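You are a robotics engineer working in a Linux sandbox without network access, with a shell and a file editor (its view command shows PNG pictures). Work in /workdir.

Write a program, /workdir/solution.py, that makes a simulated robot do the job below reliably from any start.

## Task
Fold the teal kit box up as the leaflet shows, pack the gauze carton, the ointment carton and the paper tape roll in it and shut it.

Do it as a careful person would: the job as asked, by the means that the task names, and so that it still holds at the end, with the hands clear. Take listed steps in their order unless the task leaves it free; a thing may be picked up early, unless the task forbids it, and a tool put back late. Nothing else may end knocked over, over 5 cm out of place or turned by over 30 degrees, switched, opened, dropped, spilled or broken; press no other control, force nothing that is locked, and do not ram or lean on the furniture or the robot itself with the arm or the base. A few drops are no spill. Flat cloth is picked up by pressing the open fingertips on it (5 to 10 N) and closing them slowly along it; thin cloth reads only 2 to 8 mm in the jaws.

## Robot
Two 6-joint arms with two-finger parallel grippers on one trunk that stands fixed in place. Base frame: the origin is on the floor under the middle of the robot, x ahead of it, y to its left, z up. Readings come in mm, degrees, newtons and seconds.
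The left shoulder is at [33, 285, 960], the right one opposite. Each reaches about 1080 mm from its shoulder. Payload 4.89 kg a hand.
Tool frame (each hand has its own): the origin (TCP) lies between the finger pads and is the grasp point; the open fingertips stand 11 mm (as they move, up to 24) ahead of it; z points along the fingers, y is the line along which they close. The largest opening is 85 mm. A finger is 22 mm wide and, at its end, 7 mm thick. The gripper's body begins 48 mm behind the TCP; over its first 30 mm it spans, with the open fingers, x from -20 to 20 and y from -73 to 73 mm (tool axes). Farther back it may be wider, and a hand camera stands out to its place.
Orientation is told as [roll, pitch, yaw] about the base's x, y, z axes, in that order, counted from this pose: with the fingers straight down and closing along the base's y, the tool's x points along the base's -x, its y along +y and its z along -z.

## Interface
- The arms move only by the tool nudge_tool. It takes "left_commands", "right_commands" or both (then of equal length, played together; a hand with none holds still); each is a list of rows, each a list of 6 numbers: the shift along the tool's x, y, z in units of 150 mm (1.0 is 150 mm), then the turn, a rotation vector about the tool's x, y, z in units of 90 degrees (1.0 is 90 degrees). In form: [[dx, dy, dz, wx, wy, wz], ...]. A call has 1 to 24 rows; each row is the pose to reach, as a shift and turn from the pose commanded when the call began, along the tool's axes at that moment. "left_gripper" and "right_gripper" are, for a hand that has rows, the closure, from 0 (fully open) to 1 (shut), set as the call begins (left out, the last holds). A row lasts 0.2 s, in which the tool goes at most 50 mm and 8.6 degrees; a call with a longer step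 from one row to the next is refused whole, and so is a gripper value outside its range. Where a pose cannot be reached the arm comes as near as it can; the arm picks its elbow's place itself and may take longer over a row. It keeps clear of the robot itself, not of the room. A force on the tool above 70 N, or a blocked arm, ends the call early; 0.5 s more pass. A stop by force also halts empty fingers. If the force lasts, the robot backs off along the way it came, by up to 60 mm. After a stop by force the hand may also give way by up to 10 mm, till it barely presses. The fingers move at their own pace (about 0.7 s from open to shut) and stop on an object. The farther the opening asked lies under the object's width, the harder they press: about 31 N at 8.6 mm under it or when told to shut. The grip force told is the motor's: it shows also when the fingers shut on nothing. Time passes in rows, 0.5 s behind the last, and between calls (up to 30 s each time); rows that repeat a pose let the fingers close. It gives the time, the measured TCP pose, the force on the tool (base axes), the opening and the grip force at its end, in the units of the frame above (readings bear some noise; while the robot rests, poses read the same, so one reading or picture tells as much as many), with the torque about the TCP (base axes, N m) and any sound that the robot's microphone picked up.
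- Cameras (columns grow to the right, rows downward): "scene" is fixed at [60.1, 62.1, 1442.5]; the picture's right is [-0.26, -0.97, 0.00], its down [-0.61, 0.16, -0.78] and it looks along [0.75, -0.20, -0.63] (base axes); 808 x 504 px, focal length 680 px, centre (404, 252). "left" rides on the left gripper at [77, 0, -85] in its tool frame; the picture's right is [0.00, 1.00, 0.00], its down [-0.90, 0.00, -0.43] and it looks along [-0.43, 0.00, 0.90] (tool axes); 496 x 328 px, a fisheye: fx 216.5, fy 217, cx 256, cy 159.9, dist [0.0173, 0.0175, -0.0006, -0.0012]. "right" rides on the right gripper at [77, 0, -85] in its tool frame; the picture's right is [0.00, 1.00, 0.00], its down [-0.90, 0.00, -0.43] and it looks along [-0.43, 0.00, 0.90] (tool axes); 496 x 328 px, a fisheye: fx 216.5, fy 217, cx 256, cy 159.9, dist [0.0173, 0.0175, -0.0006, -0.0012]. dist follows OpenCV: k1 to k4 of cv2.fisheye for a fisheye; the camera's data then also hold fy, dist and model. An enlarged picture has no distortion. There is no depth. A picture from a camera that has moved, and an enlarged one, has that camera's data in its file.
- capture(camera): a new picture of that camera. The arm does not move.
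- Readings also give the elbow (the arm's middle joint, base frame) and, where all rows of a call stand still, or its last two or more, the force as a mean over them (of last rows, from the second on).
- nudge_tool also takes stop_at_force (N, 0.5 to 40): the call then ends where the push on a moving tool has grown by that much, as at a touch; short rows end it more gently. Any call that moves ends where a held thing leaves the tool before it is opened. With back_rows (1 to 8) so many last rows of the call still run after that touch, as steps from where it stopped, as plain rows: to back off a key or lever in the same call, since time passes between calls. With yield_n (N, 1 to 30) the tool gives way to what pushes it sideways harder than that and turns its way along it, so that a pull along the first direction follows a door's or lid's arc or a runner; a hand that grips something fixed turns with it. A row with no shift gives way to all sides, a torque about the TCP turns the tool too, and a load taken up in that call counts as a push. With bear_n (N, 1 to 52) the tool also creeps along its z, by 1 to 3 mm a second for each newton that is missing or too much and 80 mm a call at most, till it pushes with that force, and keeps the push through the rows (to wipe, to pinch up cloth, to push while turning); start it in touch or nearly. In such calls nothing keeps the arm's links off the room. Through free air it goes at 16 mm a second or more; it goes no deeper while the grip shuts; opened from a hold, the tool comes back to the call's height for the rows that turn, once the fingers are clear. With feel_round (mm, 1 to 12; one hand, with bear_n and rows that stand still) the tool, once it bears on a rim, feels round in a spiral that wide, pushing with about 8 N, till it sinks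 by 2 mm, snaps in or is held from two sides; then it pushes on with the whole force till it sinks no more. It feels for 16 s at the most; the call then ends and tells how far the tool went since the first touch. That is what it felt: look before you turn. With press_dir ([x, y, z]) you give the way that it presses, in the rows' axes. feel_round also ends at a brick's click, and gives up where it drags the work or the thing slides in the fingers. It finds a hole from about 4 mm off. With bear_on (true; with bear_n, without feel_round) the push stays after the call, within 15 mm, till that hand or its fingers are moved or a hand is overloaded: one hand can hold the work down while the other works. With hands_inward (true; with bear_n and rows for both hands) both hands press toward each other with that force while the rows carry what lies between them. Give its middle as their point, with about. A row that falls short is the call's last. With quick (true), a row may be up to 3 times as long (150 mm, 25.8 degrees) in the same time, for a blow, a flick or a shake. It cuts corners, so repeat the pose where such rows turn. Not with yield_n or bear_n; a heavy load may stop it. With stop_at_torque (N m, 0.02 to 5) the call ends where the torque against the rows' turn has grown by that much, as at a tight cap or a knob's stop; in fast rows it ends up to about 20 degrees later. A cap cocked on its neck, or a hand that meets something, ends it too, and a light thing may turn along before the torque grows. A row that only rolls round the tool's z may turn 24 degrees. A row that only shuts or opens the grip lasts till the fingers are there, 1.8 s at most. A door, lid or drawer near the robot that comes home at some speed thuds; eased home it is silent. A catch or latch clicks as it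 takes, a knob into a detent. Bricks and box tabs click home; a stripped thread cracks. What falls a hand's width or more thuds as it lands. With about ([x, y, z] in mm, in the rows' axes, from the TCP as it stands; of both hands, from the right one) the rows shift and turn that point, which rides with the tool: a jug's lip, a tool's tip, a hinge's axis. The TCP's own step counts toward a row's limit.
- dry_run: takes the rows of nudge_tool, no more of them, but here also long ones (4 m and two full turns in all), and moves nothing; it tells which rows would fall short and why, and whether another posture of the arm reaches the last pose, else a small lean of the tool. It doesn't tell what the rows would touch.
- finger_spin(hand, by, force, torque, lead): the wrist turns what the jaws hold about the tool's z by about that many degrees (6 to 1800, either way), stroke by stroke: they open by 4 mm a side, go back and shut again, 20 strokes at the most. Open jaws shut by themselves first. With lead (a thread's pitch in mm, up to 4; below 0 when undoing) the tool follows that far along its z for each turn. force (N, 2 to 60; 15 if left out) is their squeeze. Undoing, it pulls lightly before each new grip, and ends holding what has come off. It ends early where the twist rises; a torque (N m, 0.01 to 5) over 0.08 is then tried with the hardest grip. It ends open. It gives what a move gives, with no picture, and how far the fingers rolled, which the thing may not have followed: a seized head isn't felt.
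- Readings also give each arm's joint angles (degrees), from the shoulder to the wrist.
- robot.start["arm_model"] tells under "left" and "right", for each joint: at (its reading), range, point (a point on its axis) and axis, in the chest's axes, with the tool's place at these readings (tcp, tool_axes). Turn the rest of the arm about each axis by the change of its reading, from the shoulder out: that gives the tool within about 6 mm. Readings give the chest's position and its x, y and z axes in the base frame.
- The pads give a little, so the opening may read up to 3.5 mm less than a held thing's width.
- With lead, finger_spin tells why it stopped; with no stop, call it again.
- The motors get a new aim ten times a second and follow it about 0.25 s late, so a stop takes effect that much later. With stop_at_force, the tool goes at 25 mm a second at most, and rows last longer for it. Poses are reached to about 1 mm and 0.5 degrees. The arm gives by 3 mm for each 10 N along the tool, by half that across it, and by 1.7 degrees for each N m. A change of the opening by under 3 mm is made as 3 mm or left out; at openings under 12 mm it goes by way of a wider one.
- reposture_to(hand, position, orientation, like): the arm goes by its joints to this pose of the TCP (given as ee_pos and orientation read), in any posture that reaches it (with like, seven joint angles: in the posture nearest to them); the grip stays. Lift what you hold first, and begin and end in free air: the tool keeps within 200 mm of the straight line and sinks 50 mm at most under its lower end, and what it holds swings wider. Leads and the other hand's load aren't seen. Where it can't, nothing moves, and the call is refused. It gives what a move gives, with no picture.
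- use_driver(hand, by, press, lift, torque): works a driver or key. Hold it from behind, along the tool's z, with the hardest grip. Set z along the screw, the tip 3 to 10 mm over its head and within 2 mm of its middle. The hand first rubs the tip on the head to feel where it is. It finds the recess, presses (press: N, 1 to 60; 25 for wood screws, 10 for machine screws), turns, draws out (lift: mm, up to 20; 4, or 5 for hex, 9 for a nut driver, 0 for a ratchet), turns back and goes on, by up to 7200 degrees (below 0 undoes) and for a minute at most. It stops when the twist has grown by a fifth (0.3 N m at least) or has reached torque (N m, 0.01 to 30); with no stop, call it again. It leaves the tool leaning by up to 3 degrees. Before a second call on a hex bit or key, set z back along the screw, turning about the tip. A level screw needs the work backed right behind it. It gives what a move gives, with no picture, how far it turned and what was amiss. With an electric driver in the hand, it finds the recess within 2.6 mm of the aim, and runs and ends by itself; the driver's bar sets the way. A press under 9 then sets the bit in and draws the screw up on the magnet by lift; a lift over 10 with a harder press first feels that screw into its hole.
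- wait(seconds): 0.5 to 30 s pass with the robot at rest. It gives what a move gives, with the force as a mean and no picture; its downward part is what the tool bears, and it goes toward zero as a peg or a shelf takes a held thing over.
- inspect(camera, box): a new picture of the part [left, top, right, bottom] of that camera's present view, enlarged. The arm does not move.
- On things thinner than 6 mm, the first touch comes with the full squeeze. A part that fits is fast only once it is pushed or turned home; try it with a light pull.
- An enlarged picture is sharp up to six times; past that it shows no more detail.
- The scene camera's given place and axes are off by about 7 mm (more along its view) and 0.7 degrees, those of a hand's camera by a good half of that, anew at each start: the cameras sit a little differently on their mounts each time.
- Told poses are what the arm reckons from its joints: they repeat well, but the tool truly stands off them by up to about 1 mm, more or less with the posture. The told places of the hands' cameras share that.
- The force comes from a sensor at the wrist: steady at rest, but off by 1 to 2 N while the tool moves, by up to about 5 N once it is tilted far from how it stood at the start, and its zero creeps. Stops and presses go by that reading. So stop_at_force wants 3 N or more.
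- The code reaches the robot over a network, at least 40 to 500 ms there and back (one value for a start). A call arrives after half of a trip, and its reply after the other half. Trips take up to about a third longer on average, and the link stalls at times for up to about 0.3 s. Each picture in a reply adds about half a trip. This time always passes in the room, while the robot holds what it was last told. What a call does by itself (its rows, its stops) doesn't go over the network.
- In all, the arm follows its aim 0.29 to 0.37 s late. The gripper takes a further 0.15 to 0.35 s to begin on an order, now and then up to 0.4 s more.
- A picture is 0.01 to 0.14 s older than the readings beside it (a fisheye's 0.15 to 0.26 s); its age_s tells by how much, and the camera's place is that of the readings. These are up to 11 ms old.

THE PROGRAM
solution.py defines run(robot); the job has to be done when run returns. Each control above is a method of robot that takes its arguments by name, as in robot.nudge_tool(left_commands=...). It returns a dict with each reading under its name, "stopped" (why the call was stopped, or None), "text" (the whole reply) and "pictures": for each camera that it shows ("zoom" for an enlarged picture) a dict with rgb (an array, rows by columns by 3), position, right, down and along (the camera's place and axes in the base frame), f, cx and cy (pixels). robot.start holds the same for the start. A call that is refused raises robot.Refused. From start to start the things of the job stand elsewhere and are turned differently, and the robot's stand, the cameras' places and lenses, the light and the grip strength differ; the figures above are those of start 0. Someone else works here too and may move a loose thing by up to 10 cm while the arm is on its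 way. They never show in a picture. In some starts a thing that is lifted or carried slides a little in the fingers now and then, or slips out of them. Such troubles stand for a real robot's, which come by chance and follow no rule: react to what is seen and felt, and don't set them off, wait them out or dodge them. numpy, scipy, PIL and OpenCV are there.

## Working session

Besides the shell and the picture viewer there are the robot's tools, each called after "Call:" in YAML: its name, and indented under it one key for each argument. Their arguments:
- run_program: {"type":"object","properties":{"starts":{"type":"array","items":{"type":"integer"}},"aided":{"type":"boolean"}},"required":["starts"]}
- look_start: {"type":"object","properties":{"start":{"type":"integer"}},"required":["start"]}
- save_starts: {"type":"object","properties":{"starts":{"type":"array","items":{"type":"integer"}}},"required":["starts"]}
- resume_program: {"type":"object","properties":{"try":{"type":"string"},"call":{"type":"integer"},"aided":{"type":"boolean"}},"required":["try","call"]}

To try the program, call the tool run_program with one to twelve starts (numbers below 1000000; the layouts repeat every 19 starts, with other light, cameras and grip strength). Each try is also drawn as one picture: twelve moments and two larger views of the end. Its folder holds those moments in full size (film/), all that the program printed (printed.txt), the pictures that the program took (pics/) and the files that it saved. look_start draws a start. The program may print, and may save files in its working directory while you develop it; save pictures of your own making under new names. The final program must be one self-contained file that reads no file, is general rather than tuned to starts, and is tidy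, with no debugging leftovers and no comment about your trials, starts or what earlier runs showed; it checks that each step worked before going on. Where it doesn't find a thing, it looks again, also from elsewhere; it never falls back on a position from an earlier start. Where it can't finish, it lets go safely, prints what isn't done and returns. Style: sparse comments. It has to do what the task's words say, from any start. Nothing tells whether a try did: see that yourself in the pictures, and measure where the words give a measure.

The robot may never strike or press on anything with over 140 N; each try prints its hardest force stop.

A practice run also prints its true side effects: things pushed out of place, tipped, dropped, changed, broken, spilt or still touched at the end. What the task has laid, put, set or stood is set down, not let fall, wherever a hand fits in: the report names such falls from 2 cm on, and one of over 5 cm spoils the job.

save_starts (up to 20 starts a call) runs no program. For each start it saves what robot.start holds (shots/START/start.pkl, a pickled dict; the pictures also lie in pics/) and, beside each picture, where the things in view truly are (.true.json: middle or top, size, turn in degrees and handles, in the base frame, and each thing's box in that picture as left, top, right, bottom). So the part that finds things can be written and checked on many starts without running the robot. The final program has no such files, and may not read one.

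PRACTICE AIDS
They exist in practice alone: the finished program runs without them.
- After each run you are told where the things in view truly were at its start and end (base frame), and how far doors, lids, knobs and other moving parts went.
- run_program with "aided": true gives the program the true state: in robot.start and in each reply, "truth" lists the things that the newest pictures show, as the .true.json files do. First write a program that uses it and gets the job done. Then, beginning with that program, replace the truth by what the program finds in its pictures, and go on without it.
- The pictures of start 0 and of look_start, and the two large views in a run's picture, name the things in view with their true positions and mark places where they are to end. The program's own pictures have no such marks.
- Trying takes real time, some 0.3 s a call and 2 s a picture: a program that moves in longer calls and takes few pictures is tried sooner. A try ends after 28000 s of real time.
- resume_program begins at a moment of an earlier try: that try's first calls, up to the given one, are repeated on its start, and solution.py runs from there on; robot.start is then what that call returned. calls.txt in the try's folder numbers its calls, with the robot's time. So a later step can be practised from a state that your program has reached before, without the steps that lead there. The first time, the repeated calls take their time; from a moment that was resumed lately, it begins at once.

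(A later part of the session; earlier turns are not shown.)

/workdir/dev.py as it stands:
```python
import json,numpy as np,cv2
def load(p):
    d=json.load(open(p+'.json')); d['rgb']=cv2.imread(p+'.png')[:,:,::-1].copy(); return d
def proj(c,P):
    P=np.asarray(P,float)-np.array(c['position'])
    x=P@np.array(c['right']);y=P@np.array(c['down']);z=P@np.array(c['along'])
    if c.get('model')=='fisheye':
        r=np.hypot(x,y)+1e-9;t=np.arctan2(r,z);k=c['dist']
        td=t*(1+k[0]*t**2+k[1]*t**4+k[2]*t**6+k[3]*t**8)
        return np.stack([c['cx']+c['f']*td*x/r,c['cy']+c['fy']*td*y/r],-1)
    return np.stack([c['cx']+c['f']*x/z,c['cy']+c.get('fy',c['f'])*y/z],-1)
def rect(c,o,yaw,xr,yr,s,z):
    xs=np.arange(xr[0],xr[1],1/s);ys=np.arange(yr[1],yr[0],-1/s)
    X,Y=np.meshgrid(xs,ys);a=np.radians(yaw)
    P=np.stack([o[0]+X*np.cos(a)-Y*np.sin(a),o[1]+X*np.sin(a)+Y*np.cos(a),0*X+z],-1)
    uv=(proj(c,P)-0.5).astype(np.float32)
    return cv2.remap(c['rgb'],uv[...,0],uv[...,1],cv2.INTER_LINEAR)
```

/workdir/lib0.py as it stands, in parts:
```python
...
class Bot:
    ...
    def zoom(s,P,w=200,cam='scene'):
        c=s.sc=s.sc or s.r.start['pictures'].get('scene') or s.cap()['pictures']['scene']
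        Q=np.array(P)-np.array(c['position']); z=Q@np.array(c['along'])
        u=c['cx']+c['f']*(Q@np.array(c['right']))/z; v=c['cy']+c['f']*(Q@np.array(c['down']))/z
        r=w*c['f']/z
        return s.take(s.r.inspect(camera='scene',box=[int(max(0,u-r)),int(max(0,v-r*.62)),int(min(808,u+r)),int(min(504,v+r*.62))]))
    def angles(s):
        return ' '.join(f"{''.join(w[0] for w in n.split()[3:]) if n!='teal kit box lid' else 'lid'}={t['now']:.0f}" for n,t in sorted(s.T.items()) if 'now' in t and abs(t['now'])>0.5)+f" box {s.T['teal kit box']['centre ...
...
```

View /tmp/a.png

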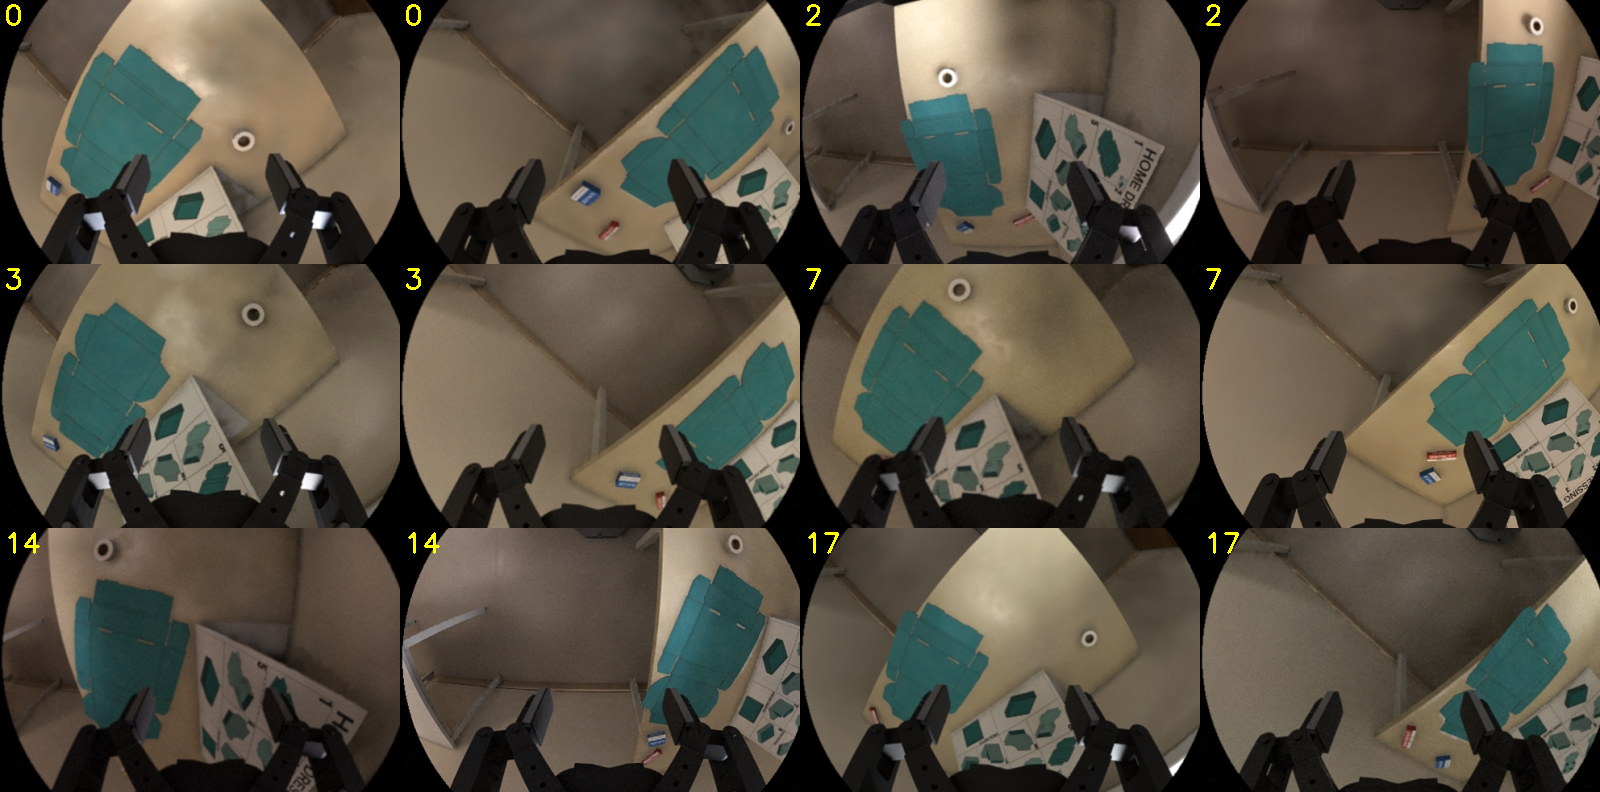

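```bash
mkdir -p /workdir/sol && cd /workdir && cat > sol/p1_geom.py <<'EOF'
"""Folds the kit box up from its blank, packs it and shuts it.

Card can only be lifted from below, so the blank is worked with one side over the table's front edge.
Box axes: x toward that edge, y toward the lid, z up from the table; they are left-handed where the
blank lies the other way round. Lengths are in mm, angles in degrees, poses are 4 x 4 matrices.
"""
import itertools

import cv2
import numpy as np
from scipy.spatial.transform import Rotation

X, Y, Z = np.eye(3)
DOWN = np.diag([-1.0, 1.0, -1.0])
HANDS = ('left', 'right')
OTHER = {'left': 'right', 'right': 'left'}


class Failed(Exception):
    """A step could not be done."""


# ---------------------------------------------------------------- geometry

def rot(vector):
    return cv2.Rodrigues(np.radians(np.asarray(vector, float)))[0]


def rotvec(R):
    return np.degrees(Rotation.from_matrix(R).as_rotvec())


def frame(R=np.eye(3), p=(0, 0, 0)):
    T = np.eye(4)
    T[:3, :3], T[:3, 3] = R, p
    return T


def apply(T, points):
    return np.asarray(points, float) @ T[:3, :3].T + T[:3, 3]


def shifted(T, by):
    return frame(T[:3, :3], T[:3, 3] + by)


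def heading(v):
    return np.degrees(np.arctan2(v[1], v[0]))


def wrap(angle, period=360):
    return (angle + period / 2) % period - period / 2


def unit(v):
    return v / np.maximum(np.linalg.norm(v, axis=-1, keepdims=True), 1e-9)


def grid(*axes):
    return np.array(list(itertools.product(*axes)), float)


def span(first, last, step):
    return np.linspace(first, last, max(2, int(np.ceil(abs(last - first) / step)) + 1))


def blend(A, B, t):
    R = A[:3, :3] @ rot(t * rotvec(A[:3, :3].T @ B[:3, :3]))
    return frame(R, A[:3, 3] + t * (B[:3, 3] - A[:3, 3]))


def gap(A, B):
    """Distance and angle between two poses."""
    cos = (np.trace(A[:3, :3].T @ B[:3, :3]) - 1) / 2
    return np.linalg.norm(A[:3, 3] - B[:3, 3]), np.degrees(np.arccos(np.clip(cos, -1, 1)))


def block(T, low, high):
    """An obstacle: the pose of its middle and its half sizes."""
    low, high = np.asarray(low, float), np.asarray(high, float)
    return T @ frame(p=(low + high) / 2), (high - low) / 2


# ---------------------------------------------------------------- the box

SKIN = 1.4  # half the card's thickness


def strip(y0, y1, x0, x1=None):
    x1 = x1 or x0
    return [(-x0, y0), (x0, y0), (x1, y1), (-x1, y1)]


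def lay_out():
    """Panel name: (parent, outline in the flat blank, whose first edge is the crease)."""
    panels = {
        'base': (None, strip(-74, 74, 91.5)),
        'front': ('base', strip(-74, -122, 91.5)),
        'top': ('front', strip(-122, -129, 88)),
        'inner': ('top', strip(-129, -174, 88, 86)),
        'back': ('base', strip(74, 122, 91.5)),
        'lid': ('back', strip(122, 260, 87.2)),
        'flap': ('lid', strip(260, 300, 82, 71)),
    }
    for side, sign in (('near', 1), ('far', -1)):
        for name, parent, outline in (
                ('side', 'base', [(91.5, -70.7), (91.5, 70.7), (139.5, 70.7), (139.5, -70.7)]),
                ('front ear', side + ' side', [(94, -70.7), (137.5, -70.7), (137.5, -110), (128, -130), (94, -130)]),
                ('back ear', side + ' side', [(95, 70.7), (138, 70.7), (138, 106), (128, 125.5), (95, 125.5)]),
                ('wing', 'lid', [(87.2, 253), (87.2, 128), (104, 140), (114, 150), (127, 171), (127, 237)])):
            panels[f'{side} {name}'] = (parent, [(sign * x, y) for x, y in outline])
    return panels


class Panel:
    def __init__(self, parent, outline):
        self.parent = parent
        self.corners = np.c_[np.array(outline, float), np.zeros(len(outline))]
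        self.ends = np.roll(self.corners, -1, axis=0)
        normals = np.cross(unit(self.ends - self.corners), Z)
        self.normals = normals * np.sign(np.sum(normals * (self.corners - self.corners.mean(0)), 1))[:, None]
        self.limits = np.sum(self.normals * self.corners, 1)
        self.out = -self.normals[0]
        self.low, self.high = self.corners.min(0) - SKIN * Z, self.corners.max(0) + SKIN * Z

    def holds(self, points, rim=0.0):
        return (points @ self.normals.T - self.limits).max(-1) < rim

    def bent(self, angle):
        R = rot(angle * np.cross(self.out, Z))
        return frame(R, self.corners[0] - R @ self.corners[0])


PANELS = {name: Panel(*data) for name, data in lay_out().items()}
NAMES = list(PANELS)


def family(name):
    """A panel and all that hang on it."""
    return [name] + [n for child in NAMES if PANELS[child].parent == name for n in family(child)]


def panel_frames(angles):
    """From flat coordinates to box axes, for each panel."""
    frames = {'base': frame(p=SKIN * Z)}
    for name in NAMES[1:]:
        frames[name] = frames[PANELS[name].parent] @ PANELS[name].bent(angles.get(name, 0.0))
    return frames


class Box:
    def __init__(self, T, angles=None):
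        self.T = T
        self.angles = dict.fromkeys(NAMES[1:], 0.0) | (angles or {})

    def moved(self, shift=(0, 0, 0), yaw=0.0, angles=None):
        return Box(frame(rot(yaw * Z) @ self.T[:3, :3], self.T[:3, 3] + shift), self.angles | (angles or {}))

    def frames(self):
        return {name: self.T @ F for name, F in panel_frames(self.angles).items()}

    def corners(self, names=NAMES):
        frames = self.frames()
        return np.vstack([apply(frames[n], PANELS[n].corners) for n in names])

    def blocks(self, names=NAMES):
        frames = self.frames()
        return [block(frames[n], PANELS[n].low, PANELS[n].high) for n in names]


def in_room(T, poses):
    """Tool poses given in the axes T, which may be mirrored, as poses in the room."""
    return T @ np.asarray(poses) @ np.diag([1, np.sign(np.linalg.det(T)), 1, 1])


EOF
cat > sol/p2_arm.py <<'EOF'
# ---------------------------------------------------------------- the arms

ARM_BASE = np.array([60.0, 420.0, 960.0])
MIRROR = {'left': np.array([1.0, 1, 1]), 'right': np.array([1.0, -1, 1])}
UPPER, FORE, OFFSET, LINK, TOOL = 425.0, 392.0, 134.0, 100.0, 242.0
JOINT_LOW = np.array([-100.0, -90, 5, -60, 15, -172])
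JOINT_HIGH = np.array([100.0, 108, 160, 268, 165, 172])
WIDEST = 85.0


def dot(a, b):
    return np.sum(a * b, -1)


def joints(hand, T):
    """Joint angles for tool poses, elbow up; the elbow's angle is negative beyond reach."""
    x, z = T[..., :3, 0] * MIRROR[hand], T[..., :3, 2] * MIRROR[hand]
    wrist = T[..., :3, 3] * MIRROR[hand] - TOOL * z - ARM_BASE
    pan = np.arctan2(wrist[..., 1], wrist[..., 0]) + np.arcsin(
        OFFSET / np.maximum(OFFSET, np.hypot(wrist[..., 0], wrist[..., 1])))
    out = np.stack([np.cos(pan), np.sin(pan), 0 * pan], -1)
    across = np.cross(Z, out)
    link = unit(np.cross(z, across))
    tip = wrist - LINK * link
    r, h = dot(tip, out), tip[..., 2]
    cos = (r * r + h * h - UPPER ** 2 - FORE ** 2) / (2 * UPPER * FORE)
    elbow = np.arccos(np.clip(cos, -1, 1))
    shoulder = np.arctan2(r, h) - np.arctan2(FORE * np.sin(elbow), UPPER + FORE * np.cos(elbow))
    pitch = np.arctan2(-link[..., 2], dot(link, out))
    return np.degrees(np.stack([
        -pan, shoulder, elbow - np.maximum(cos - 1, 0), shoulder + elbow - pitch,
        np.arccos(np.clip(-dot(z, across), -1, 1)), np.arctan2(dot(x, np.cross(z, link)), -dot(x, link))], -1))


ARM_RADII = np.array([78.0] * 2 + [66.0] * 2 + [52.0] * 4 + [64.0] * 3 + [46.0] * 5 + [46.0] * 8)
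UPPER_ARM = 11  # this many of the arm's balls reach from its base to its elbow


def chain(hand, q):
    """Tool poses for joint angles, and the middles of balls that cover the arm."""
    pan, shoulder, elbow, bend, tilt, spin = np.moveaxis(np.radians(q)[..., None], -2, 0)
    out = np.cos(pan) * X - np.sin(pan) * Y
    across = np.cross(Z, out)
    upper = UPPER * (np.sin(shoulder) * out + np.cos(shoulder) * Z)
    fore = FORE * (np.sin(shoulder + elbow) * out + np.cos(shoulder + elbow) * Z)
    link = np.cos(shoulder + elbow - bend) * out - np.sin(shoulder + elbow - bend) * Z
    z = -across * np.cos(tilt) - np.cross(link, across) * np.sin(tilt)
    x = np.cross(z, link) * np.sin(spin) - link * np.cos(spin)
    end = upper + fore
    wrist = end - OFFSET * across + LINK * link
    balls = ([0 * out + h * Z for h in (-120, 0)] + [-d * across for d in (70, 145)]
             + [t * upper - 138 * across for t in (0.2, 0.4, 0.6, 0.8)] + [upper - d * across for d in (140, 70, 0)]
             + [upper + t * fore - 7 * across for t in (0.2, 0.36, 0.52, 0.68, 0.84)]
             + [end - d * across for d in (-10, 55)] + [wrist - d * link for d in (115, 55)]
             + [wrist + d * z for d in (-15, 25, 65, 105)])
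    x, z = x * MIRROR[hand], z * MIRROR[hand]
    T = np.zeros(x.shape[:-1] + (4, 4))
    T[..., :3, :] = np.stack([x, np.cross(z, x), z, (wrist + ARM_BASE) * MIRROR[hand] + TOOL * z], -1)
    T[..., 3, 3] = 1
    return T, (np.stack(balls, -2) + ARM_BASE) * MIRROR[hand]


def tip_lead(opening):
    """How far the fingertips stand ahead of the TCP."""
    return 24 - 13 * (opening / WIDEST) ** 2


PADS = 12  # this many of the gripper's balls cover the finger pads


def gripper_balls(opening):
    g, t = opening / 2, tip_lead(opening)
    pads = [(x, s * (g + y), t - z, r) for s in (-1, 1) for x in (-6, 6)
            for y, z, r in ((3, 5, 5), (3.5, 17, 5.5), (7, 31, 6.5))]
    links = [(x, s * y, z, 11) for s in (-1, 1) for x in (-9, 9)
             for y, z in ((g + 14, t - 50), (0.6 * g + 38, -46), (0.3 * g + 52, -64), (0.2 * g + 38, -82))]
    body = [(0, 0, -62 + (opening < 20) * 20, 20), (0, 0, -105, 42), (77, 0, -89, 24), (-50, 0, -105, 27)]
    return np.array(pads + links + body, float)


class Posture:
    """One arm along a path: its joint angles and the balls that cover it, gripper first."""

    def __init__(self, hand, poses, opening, load=()):
        self.hand, self.poses = hand, np.asarray(poses)
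        self.q = joints(hand, self.poses)
        grip = np.array([*gripper_balls(opening), *load])
        held = np.einsum('...ij,kj->...ki', self.poses[..., :3, :3], grip[:, :3]) + self.poses[..., None, :3, 3]
        self.balls = np.concatenate([held, chain(hand, self.q)[1]], -2).astype(np.float32)
        self.radii = np.r_[grip[:, 3], ARM_RADII].astype(np.float32)
        self.gripper = len(grip)

    def joint_room(self):
        return np.minimum(self.q - JOINT_LOW, JOINT_HIGH - self.q).min(-1)

    def own_room(self):
        """Clearance of hand and wrist from the own upper arm and from the trunk."""
        n = self.gripper
        moving = np.r_[PADS:n, -6:0]
        balls, radii = self.balls[..., moving, :], self.radii[moving]
        upper = ball_gaps(balls, radii, self.balls[..., n:n + UPPER_ARM, :], self.radii[n:n + UPPER_ARM])
        return np.minimum(upper, (balls[..., 0] - radii).min(-1) - 150)

    def room(self, blocks, first=0):
        """Clearance from obstacles, of the balls from the given one on."""
        balls, radii = self.balls[..., first:, :], self.radii[first:]
        least = np.full(balls.shape[:-2], 500.0)
        for T, half in blocks:
            out = np.abs(balls @ T[:3, :3].astype(np.float32) - (T[:3, 3] @ T[:3, :3]).astype(np.float32)) - half.astype(np.float32)
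            distance = np.linalg.norm(np.maximum(out, 0), axis=-1) + np.minimum(out.max(-1), 0)
            least = np.minimum(least, (distance - radii).min(-1))
        return least


def ball_gaps(a, ra, b, rb):
    square = dot(a, a)[..., :, None] + dot(b, b)[..., None, :] - 2 * a @ np.swapaxes(b, -1, -2)
    return (np.sqrt(np.maximum(square, 0)) - ra[:, None] - rb).min((-1, -2))


EOF
cat > sol/p3_view.py <<'EOF'
# ---------------------------------------------------------------- pictures

class View:
    """A picture with its camera; mount is the frame in which that camera's error is constant."""

    def __init__(self, camera, picture, mount, errors):
        self.camera, self.errors = camera, errors
        self.rgb = cv2.GaussianBlur(picture['rgb'].astype(np.float32), (0, 0), 0.8)
        self.told = frame(np.column_stack([picture[k] for k in ('right', 'down', 'along')]), picture['position'])
        self.mount = frame(mount, picture['position'])
        self.focal = np.array([picture['f'], picture.get('fy', picture['f'])])
        self.centre = np.array([picture['cx'], picture['cy']]) - 0.5
        self.fisheye = picture['dist'] if picture.get('model') == 'fisheye' else None

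    def pose(self, error=None):
        error = self.errors[self.camera] if error is None else error
        return self.mount @ frame(rot(error[3:6]), error[:3]) @ np.linalg.inv(self.mount) @ self.told

    def eye(self):
        return self.pose()[:3, 3]

    def project(self, points, error=None):
        T = self.pose(error)
        P = (np.asarray(points, float) - T[:3, 3]) @ T[:3, :3]
        if self.fisheye is None:
            return self.centre + self.focal * P[..., :2] / np.maximum(P[..., 2:], 1)
        off = np.arctan2(np.hypot(P[..., :1], P[..., 1:2]), P[..., 2:])
        return self.centre + self.focal * unit(P[..., :2]) * off * np.polyval([*self.fisheye[::-1], 1], off ** 2)

    def rays(self, pixels):
        m = (pixels - self.centre) / self.focal
        if self.fisheye is None:
            rays = np.concatenate([m, np.ones_like(m[..., :1])], -1)
        else:
            off = radius = np.linalg.norm(m, axis=-1, keepdims=True)
            for _ in range(4):
                off = radius / np.polyval([*self.fisheye[::-1], 1], off ** 2)
            rays = np.concatenate([unit(m) * np.sin(off), np.cos(off)], -1)
        return unit(rays) @ self.pose()[:3, :3].T

    def on_plane(self, pixels, height):
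        rays, eye = self.rays(pixels), self.eye()
        return eye + rays * (height - eye[2]) / np.minimum(rays[..., 2:], -1e-3)

    def shows(self, pixels):
        inside = ((pixels > 3) & (pixels < np.array(self.rgb.shape[1::-1]) - 4)).all(-1)
        if self.fisheye is not None:
            inside &= np.linalg.norm(pixels - self.centre, axis=-1) < 1.08 * self.focal[0]
        return inside

    def colours(self, pixels):
        flat = pixels.reshape(-1, 2).astype(np.float32)
        rows = np.resize(flat, (len(flat) // 1024 + 1, 1024, 2))
        found = cv2.remap(self.rgb, rows, None, cv2.INTER_LINEAR).reshape(-1, 3)[:len(flat)]
        return found.reshape(pixels.shape[:-1] + (3,))


def tealness(rgb):
    r, g, b = np.moveaxis(rgb, -1, 0)
    return (g - r - 1.5 * np.maximum(b - 1.2 * g, 0)) / (g + r + 25)


def rim_samples():
    """Points along the panels' outlines: panel index, place, outward direction, and whether it is a cut."""
    rows = []
    for index, panel in enumerate(PANELS.values()):
        for a, b, normal in zip(panel.corners, panel.ends, panel.normals):
            count = int(np.linalg.norm(b - a) / 5)
            for t in (np.arange(1, count) / count):
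                p = a + t * (b - a)
                on_tab = NAMES[index] == 'inner' and normal[1] < -0.9 and 31 < abs(p[0]) < 70
                if not on_tab:
                    rows.append((index, p, normal, not any(o.holds(p + 0.5 * normal) for o in PANELS.values())))
    return [np.array(column) for column in zip(*rows)]


def face_samples():
    flat = grid(np.arange(-132, 140, 24), np.arange(-165, 300, 20), [0])
    rows = [(index, p) for index, panel in enumerate(PANELS.values()) for p in flat[panel.holds(flat, -2)]]
    return [np.array(column) for column in zip(*rows)]


RIM_PANEL, RIM_POINT, RIM_OUT, RIM_CUT = rim_samples()
FACE_PANEL, FACE_POINT = face_samples()


def placed(box, panels, points):
    frames = np.array(list(box.frames().values()))[panels]
    return np.einsum('nij,nj->ni', frames[:, :3, :3], points) + frames[:, :3, 3]


def first_hit(box, eye, rays):
    """How far each ray goes till it meets the card."""
    nearest = np.full(len(rays), np.inf)
    for name, F in box.frames().items():
        start, along = (eye - F[:3, 3]) @ F[:3, :3], rays @ F[:3, :3]
        far = -start[2] / np.where(np.abs(along[:, 2]) < 1e-6, 1e-6, along[:, 2])
        hit = (far > 0) & PANELS[name].holds(start + far[:, None] * along, 0.5)
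        nearest = np.where(hit, np.minimum(nearest, far), nearest)
    return nearest


def outline(box, view, names=NAMES):
    """The rim samples at which a teal face should end in this view, with their pixels and pixel normals."""
    eye = view.eye()
    chosen = np.isin(RIM_PANEL, [NAMES.index(n) for n in names])
    panels, flat, out, cut = RIM_PANEL[chosen], RIM_POINT[chosen], RIM_OUT[chosen], RIM_CUT[chosen]
    middle = placed(box, panels, flat)
    facing = dot(placed(box, panels, flat + Z) - middle, unit(eye - middle))
    lift = SKIN * np.sign(facing)[:, None] * Z
    P = placed(box, panels, flat + lift)
    pixels, along, beyond, across = view.project(
        [P] + [placed(box, panels, flat + d) for d in (lift + np.cross(out, Z), lift + out, -lift)])
    normals = unit(along - pixels)[:, ::-1] * [1, -1]
    scale = dot(beyond - pixels, normals)
    normals *= np.sign(scale)[:, None]
    within = placed(box, panels, flat + lift - 2.5 * out) - eye
    seen = first_hit(box, eye, unit(within)) > np.linalg.norm(within, axis=1) - 2
    ends = np.isinf(first_hit(box, eye, view.rays(pixels + 4 * normals)))
    ends |= cut & (dot(across - pixels, normals) > 2)
    good = view.shows(pixels) & seen & ends & (np.abs(facing) > 0.12)
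    return panels[good], (flat + lift)[good], pixels[good], normals[good]


def teal_ends(view, pixels, normals, reach):
    """Along each normal, where teal gives way to something else; NaN where it does not."""
    steps = np.arange(-reach - 3, reach + 3.1, 0.5)
    rgb = view.colours(pixels[:, None] + steps[:, None] * normals[:, None])
    teal, green = tealness(rgb), rgb[..., 1] - rgb[..., 0]
    fall = green[:, 3:-7] - green[:, 7:-3]
    inner, outer = teal[:, :-10], teal[:, 10:]
    steps = steps[5:-5]
    score = np.where((inner > 0.1) & (outer < 0.6 * inner), fall, 0) / (1 + (steps / reach) ** 2)
    best = np.clip(score.argmax(1), 1, len(steps) - 2)
    row = np.arange(len(best))
    a, b, c = (fall[row, best + k] for k in (-1, 0, 1))
    found = steps[best] + 0.25 * (c - a) / np.maximum(2 * b - a - c, 1e-3)
    return np.where((score[row, best] > 3) & (b >= a) & (b >= c), found, np.nan)


def fit_box(box, views, hinges=(), reaches=(8, 5, 3, 2, 1.5), cameras=()):
    """Fits the box's place and the named hinges to the teal outline; with cameras, also their errors and the
    table's height. Reaches are in mm. Gives the box and the standard deviations of x, y, yaw and the hinges."""
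    hinges, cameras = list(hinges), list(cameras)
    errors = views[0].errors
    first_error = 4 + len(hinges)
    prior = np.array([30, 30, 10, 20 if cameras else 1e-3] + [15] * len(hinges)
                     + [v for c in cameras for v in ([8] * 3 + [0.7] * 3 if c == 'scene' else [4] * 3 + [0.4] * 3)])

    def state(x):
        moved = box.moved((x[0], x[1], x[3]), x[2], {h: box.angles[h] + a for h, a in zip(hinges, x[4:])})
        return moved, {c: errors[c] + e for c, e in zip(cameras, x[first_error:].reshape(-1, 6))}

    for reach in reaches:
        matches = []
        for view in views:
            panels, flat, pixels, normals = outline(box, view)
            if len(panels) > 5:
                size = np.linalg.norm(placed(box, panels, flat) - view.eye(), axis=1) / view.focal[0]
                found = teal_ends(view, pixels, normals, np.clip(reach / np.median(size), 2.5, 40))
                ok = np.isfinite(found)
                matches.append((view, panels[ok], flat[ok], normals[ok], (dot(pixels, normals) + found)[ok], size[ok]))
        if sum(len(m[1]) for m in matches) < 20:
            return box, prior[np.r_[:3, 4:first_error]]

        def misfit(x):
            moved, tried = state(x)
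            return np.concatenate([(dot(v.project(placed(moved, panels, flat), tried.get(v.camera)), normals) - at) * size
                                   for v, panels, flat, normals, at, size in matches])

        r = misfit(0 * prior)
        J = np.column_stack([(misfit(0.01 * e) - r) / 0.01 for e in np.eye(len(prior))])
        noise = np.hypot(1.0, np.concatenate([m[5] for m in matches]))
        offset = np.r_[np.zeros(first_error), *(errors[c] for c in cameras)]
        x = 0 * prior
        for _ in range(6):
            w = 1 / (1 + ((r + J @ x) / (0.4 * reach * noise)) ** 2) ** 2 / noise ** 2
            H = J.T @ (w[:, None] * J) + np.diag(prior ** -2)
            x = -np.linalg.solve(H, J.T @ (w * r) + offset / prior ** 2)
        box, tried = state(x)
        errors.update(tried)
    return box, np.sqrt(np.diag(np.linalg.inv(H)))[np.r_[:3, 4:first_error]]


def support(box, views, names=NAMES, reach=1.5):
    """How many of the outline's samples find their edge, and how many have teal or not within."""
    found = total = 0
    for view in views:
        panels, flat, pixels, normals = outline(box, view, names)
        if len(panels):
            size = np.median(np.linalg.norm(placed(box, panels, flat) - view.eye(), axis=1)) / view.focal[0]
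            found += np.isfinite(teal_ends(view, pixels, normals, max(reach / size, 1.5))).sum()
            total += len(panels)
    return found, total


def search_box(box, views, radius, yaws):
    """The place near this box at which most of its faces fall on teal."""
    shifts = grid(*[span(-radius, radius, 12)] * 2, [0])
    best = []
    for yaw in yaws:
        points = placed(box.moved(yaw=yaw), FACE_PANEL, FACE_POINT) + shifts[:, None]
        score = 0
        for view in views:
            score += np.clip(tealness(view.colours(view.project(points))), -0.05, 0.2).sum(1)
        best.append((score.max(), yaw, tuple(shifts[score.argmax()])))
    _, yaw, shift = max(best)
    return box.moved(shift, yaw)


def teal_patch(view, height):
    """The middle of the largest teal patch, taken to lie on the table, or None."""
    mask = cv2.morphologyEx((tealness(view.rgb) > 0.17).astype(np.uint8), cv2.MORPH_OPEN, np.ones((5, 5), np.uint8))
    count, labels, stats, _ = cv2.connectedComponentsWithStats(mask)
    if count < 2:
        return None
    pixels = np.argwhere(labels == 1 + stats[1:, cv2.CC_STAT_AREA].argmax())[::7, ::-1]
    return np.median(view.on_plane(pixels.astype(float), height), axis=0)


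EOF
cat > t_fit.py <<'EOF'
import pickle,json,time,sys
for p in ('p1_geom','p2_arm','p3_view'): exec(open(f'sol/{p}.py').read())
np.set_printoptions(suppress=True,precision=2,linewidth=200)
def tool(d,h): return frame(Rotation.from_euler('xyz',d[h+'_orientation'],degrees=True).as_matrix()@DOWN,d[h+'_ee_pos'])
def truth(s):
    T={}
    for c in ('scene','left','right'):
        for t in json.load(open(f'shots/{s}/pics/000_{c}.true.json'))['things']: T[t['name']]=t
    return T
def start_views(s):
    d=pickle.load(open(f'shots/{s}/start.pkl','rb')); E={c:np.zeros(6) for c in ('scene','left','right')}
    return d,[View(c,d['pictures'][c],np.eye(3) if c=='scene' else tool(d,c)[:3,:3],E) for c in E]
if __name__=='__main__':
  for s in range(19):
    d,V=start_views(s); t=truth(s)['teal kit box']; t0=time.time()
    if s<2:
      for h in HANDS:
        q=joints(h,tool(d,h)); print(q,d[h+'_joint angles'],gap(chain(h,q)[0],tool(d,h)),chain(h,q)[1][10],d[h+'_elbow'])
    c=teal_patch(V[0],740)
    b=search_box(Box(frame(p=c)),V,110,range(0,360,8)); t1=time.time()
    b,sd=fit_box(b,V,reaches=(20,12,8,5,3,2),cameras=V[0].errors)
    print(s,b.T[:3,3]-t['centre']+[0,0,1],round(wrap(heading(b.T[:3,0])-t['yaw']),1),sd,[support(b,[v]) for v in V],round(t1-t0,1),round(time.time()-t1,1))
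EOF
python t_fit.py 2>&1 | sed 's/np.int64//g; s/np.float64//g'
```

```text
[ 11.17  20.7   90.82 111.61  90.02  11.17] [11.2, 20.7, 0.0, 90.8, 111.6, 90.0, 11.1] ((1.1368683772161603e-13), (0.0)) [ 207.35  390.9  1357.57] [206.1, 383.9, 1358.0]
[ -1.87  18.08  92.35 110.52  90.    -1.77] [-1.8, 18.1, 0.0, 92.3, 110.5, 90.0, -1.7] ((1.1368683772161603e-13), (0.0)) [ 191.8  -424.3  1364.02] [191.9, -416.9, 1363.9]
0 [-4.51  1.24  2.25] 0.4 [2.84 2.89 0.25] [((167), 248), ((146), 245), ((184), 251)] 0.8 0.3
[ 23.42  16.25  86.85 103.1   90.    23.42] [23.4, 16.3, 0.0, 86.8, 103.1, 90.0, 23.5] ((2.3437142008433856e-13), (0.0)) [ 169.13  372.74 1368.02] [165.9, 365.9, 1368.0]
[-22.12   4.32 104.63 108.95  90.   -22.12] [-22.1, 4.3, 0.0, 104.6, 108.9, 90.0, -22.1] ((0.0), (0.0)) [  89.64 -432.05 1383.79] [92.1, -426.0, 1384.0]
1 [-0.78 -2.29 -6.59] -0.6 [3.04 3.08 0.27] [((172), 242), ((143), 243), ((152), 221)] 0.8 0.3
2 [-0.62  1.92 -0.63] 0.3 [2.92 3.08 0.26] [((166), 244), ((143), 243), ((144), 248)] 0.8 0.3
3 [ 0.93 -1.58 -5.18] 0.4 [3.01 3.05 0.27] [((174), 244), ((127), 247), ((146), 257)] 0.9 0.4
4 [ 0.37  0.87 -2.25] 0.3 [2.91 3.11 0.26] [((187), 244), ((154), 243), ((174), 253)] 0.9 0.3
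5 [-0.44  1.06 -2.44] 0.1 [2.87 2.83 0.25] [((181), 248), ((160), 246), ((133), 217)] 0.9 0.3
6 [-1.6   1.48  2.72] -0.5 [2.92 3.03 0.27] [((197), 245), ((150), 245), ((124), 255)] 1.1 0.4
7 [-0.06 -2.6  -0.77] 0.1 [2.88 2.89 0.25] [((195), 245), ((135), 247), ((202), 251)] 1.0 0.3
8 [ 1.85 -2.38 -3.73] -0.8 [2.86 3.08 0.25] [((178), 242), ((156), 246), ((174), 249)] 0.9 0.3
9 [-0.53 -1.17 -4.42] -0.2 [2.9  2.92 0.26] [((182), 243), ((169), 244), ((151), 250)] 0.9 0.3
10 [-2.82 -1.4  -2.09] -0.5 [2.87 3.05 0.26] [((192), 243), ((129), 244), ((174), 251)] 0.9 0.3
11 [ 0.38 -0.37 -3.81] -0.0 [2.89 2.97 0.26] [((180), 245), ((143), 242), ((184), 250)] 0.8 0.3
12 [-1.28  0.77 -3.58] 0.3 [2.97 3.01 0.25] [((139), 245), ((157), 245), ((175), 247)] 0.9 0.3
13 [-2.39  1.02 -0.76] 0.1 [2.89 2.98 0.26] [((189), 242), ((138), 248), ((151), 251)] 0.9 0.3
14 [ 5.58  0.8  -7.64] -0.3 [2.91 2.9  0.26] [((189), 245), ((121), 246), ((171), 248)] 0.8 0.3
15 [-1.89  0.21  1.21] 0.2 [2.89 3.01 0.25] [((196), 245), ((160), 245), ((169), 250)] 0.9 0.3
16 [-1.26  0.44 -2.71] -0.0 [2.88 2.92 0.24] [((158), 245), ((188), 242), ((162), 248)] 0.9 0.3
17 [ 1.61 -0.92 -0.07] -0.5 [2.97 3.06 0.25] [((171), 242), ((131), 243), ((176), 253)] 0.9 0.3
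18 [-3.49 -2.37 -0.71] -0.3 [2.97 2.95 0.26] [((149), 242), ((170), 253), ((152), 239)] 0.8 0.3
```

```bash
cd /workdir && cat > t_res.py <<'EOF'
from t_fit import *
from collections import defaultdict
D=defaultdict(list)
for s in range(19):
    d,V=start_views(s); t=truth(s)['teal kit box']
    b=Box(frame(rot(t['yaw']*Z),[*t['centre'][:2],740]))
    b,sd=fit_box(b,V,reaches=(20,12,8,5,3,2),cameras=V[0].errors)
    for v in V[:1]:
        panels,flat,px,n=outline(b,v); f=teal_ends(v,px,n,4); size=np.linalg.norm(placed(b,panels,flat)-v.eye(),axis=1)/v.focal[0]
        for p,fl,ff,sz in zip(panels,flat,f,size):
            P=PANELS[NAMES[p]]; e=np.argmax(P.normals@fl-P.limits); D[NAMES[p],e,tuple(P.corners[e,:2]),tuple(P.ends[e,:2])].append(ff*sz)
for k,v in D.items():
    v=np.array(v); print(k[0],np.array(k[2]),np.array(k[3]),len(v),round(np.isfinite(v).mean(),2),round(np.nanmedian(v),2))
EOF
python t_res.py; ls runs/00[1-4]*/pics | head -40
```

```text
inner [  88. -129.] [  86. -174.] 152 0.82 0.05
inner [  86. -174.] [ -86. -174.] 361 0.9 0.19
inner [ -86. -174.] [ -88. -129.] 150 0.91 0.16
lid [ 87.2 122. ] [ 87.2 260. ] 49 0.65 0.79
lid [ 87.2 260. ] [-87.2 260. ] 44 0.59 0.9
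lid [-87.2 260. ] [-87.2 122. ] 65 0.55 0.29
flap [ 82. 260.] [ 71. 300.] 133 0.8 -0.22
flap [ 71. 300.] [-71. 300.] 513 0.91 -0.06
flap [-71. 300.] [-82. 260.] 133 0.92 -0.13
near side [139.5  70.7] [139.5 -70.7] 513 0.91 -0.04
near front ear [137.5 -70.7] [ 137.5 -110. ] 114 0.96 0.01
near front ear [ 137.5 -110. ] [ 128. -130.] 57 0.93 -0.11
near front ear [ 128. -130.] [  94. -130.] 95 0.94 0.04
near back ear [138.   70.7] [138. 106.] 114 0.76 -0.4
near back ear [138. 106.] [128.  125.5] 57 0.86 -0.24
near back ear [128.  125.5] [ 95.  125.5] 87 0.8 0.57
near back ear [ 95.  125.5] [95.  70.7] 3 1.0 -1.01
near wing [ 87.2 128. ] [104. 140.] 34 0.68 1.5
near wing [104. 140.] [114. 150.] 19 0.68 1.26
near wing [114. 150.] [127. 171.] 57 0.82 0.08
near wing [127. 171.] [127. 237.] 228 0.84 -0.1
near wing [127. 237.] [ 87.2 253. ] 133 0.72 0.77
far side [-139.5   70.7] [-139.5  -70.7] 513 0.95 -0.06
far front ear [-137.5  -70.7] [-137.5 -110. ] 114 0.91 0.08
far front ear [-137.5 -110. ] [-128. -130.] 57 0.95 -0.12
far front ear [-128. -130.] [ -94. -130.] 95 0.94 -0.03
far front ear [ -94. -130.] [-94.  -70.7] 1 0.0 nan
far back ear [-138.    70.7] [-138.  106.] 114 0.78 -0.41
far back ear [-138.  106.] [-128.   125.5] 57 0.96 0.01
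far back ear [-128.   125.5] [-95.  125.5] 93 0.83 0.7
far wing [-87.2 128. ] [-104.  140.] 38 0.71 1.49
far wing [-104.  140.] [-114.  150.] 19 0.74 1.09
far wing [-114.  150.] [-127.  171.] 57 0.84 -0.07
far wing [-127.  171.] [-127.  237.] 228 0.9 -0.17
far wing [-127.  237.] [-87.2 253. ] 133 0.83 0.63
front [  91.5 -122. ] [ -91.5 -122. ] 1 0.0 nan
near side [91.5 70.7] [139.5  70.7] 4 0.75 0.99
far side [-91.5  70.7] [-139.5   70.7] 4 0.5 0.83
runs/002_start3/pics:
000_left.json
000_left.png
000_right.json
000_right.png
000_scene.json
000_scene.png
001_zoom.json
001_zoom.png
002_zoom.json
002_zoom.png
003_zoom.json
003_zoom.png
004_zoom.json
004_zoom.png
005_zoom.json
005_zoom.png
006_zoom.json
006_zoom.png
007_zoom.json
007_zoom.png
008_zoom.json
008_zoom.png
009_zoom.json
009_zoom.png
010_zoom.json
010_zoom.png

runs/003_start0/pics:
000_left.json
000_left.png
000_right.json
000_right.png
000_scene.json
000_scene.png
007_zoom.json
007_zoom.png

runs/004_start0/pics:
008_zoom.json/workdir/t_res.py:13: RuntimeWarning: All-NaN slice encountered
  v=np.array(v); print(k[0],np.array(k[2]),np.array(k[3]),len(v),round(np.isfinite(v).mean(),2),round(np.nanmedian(v),2))
```

```bash
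cd /workdir && cat > t_ov.py <<'EOF'
from t_fit import *
import dev,glob
t=truth(3)['teal kit box']; out=[]
for f in sorted(glob.glob('runs/002_start3/pics/*zoom.json')):
    c=dev.load(f[:-5]); E={'scene':np.zeros(6)}; v=View('scene',c,np.eye(3),E)
    b=Box(frame(rot(t['yaw']*Z),[*t['centre'][:2],740]))
    b,sd=fit_box(b,[v],reaches=(20,12,8,5,3,2),cameras=E); s=support(b,[v]); print(f,c['f'],s)
    if s[0]>150: out.append((c['f'],v,b))
_,v,b=max(out,key=lambda o:o[0])
xs=np.arange(-150,150,1/3); ys=np.arange(50,310,1/3); P=np.stack([*np.meshgrid(xs,ys),0*np.meshgrid(xs,ys)[0]+2.8],-1)
im=cv2.remap(v.rgb,v.project(apply(b.T,P)).astype(np.float32),None,cv2.INTER_CUBIC).clip(0,255).astype(np.uint8)[:,:,::-1].copy()
for p in PANELS.values():
    for c in p.corners: cv2.circle(im,(int((c[0]+150)*3),int((c[1]-50)*3)),2,(0,0,255),-1)
cv2.imwrite('/tmp/a.png',cv2.resize(im,None,fx=1.5,fy=1.5,interpolation=cv2.INTER_CUBIC))
EOF
python t_ov.py
```

```text
runs/002_start3/pics/001_zoom.json 1109.5 (np.int64(112), 142)
runs/002_start3/pics/002_zoom.json 2681.2 (0, 0)
runs/002_start3/pics/003_zoom.json 2681.2 (np.int64(1), 1)
runs/002_start3/pics/004_zoom.json 2681.2 (0, 0)
runs/002_start3/pics/005_zoom.json 2681.2 (np.int64(20), 28)
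runs/002_start3/pics/006_zoom.json 2681.2 (np.int64(46), 48)
runs/002_start3/pics/007_zoom.json 2681.2 (np.int64(33), 42)
runs/002_start3/pics/008_zoom.json 1237.5 (np.int64(165), 246)
runs/002_start3/pics/009_zoom.json 2010.9 (np.int64(117), 149)
runs/002_start3/pics/010_zoom.json 2010.9 (np.int64(116), 163)
```

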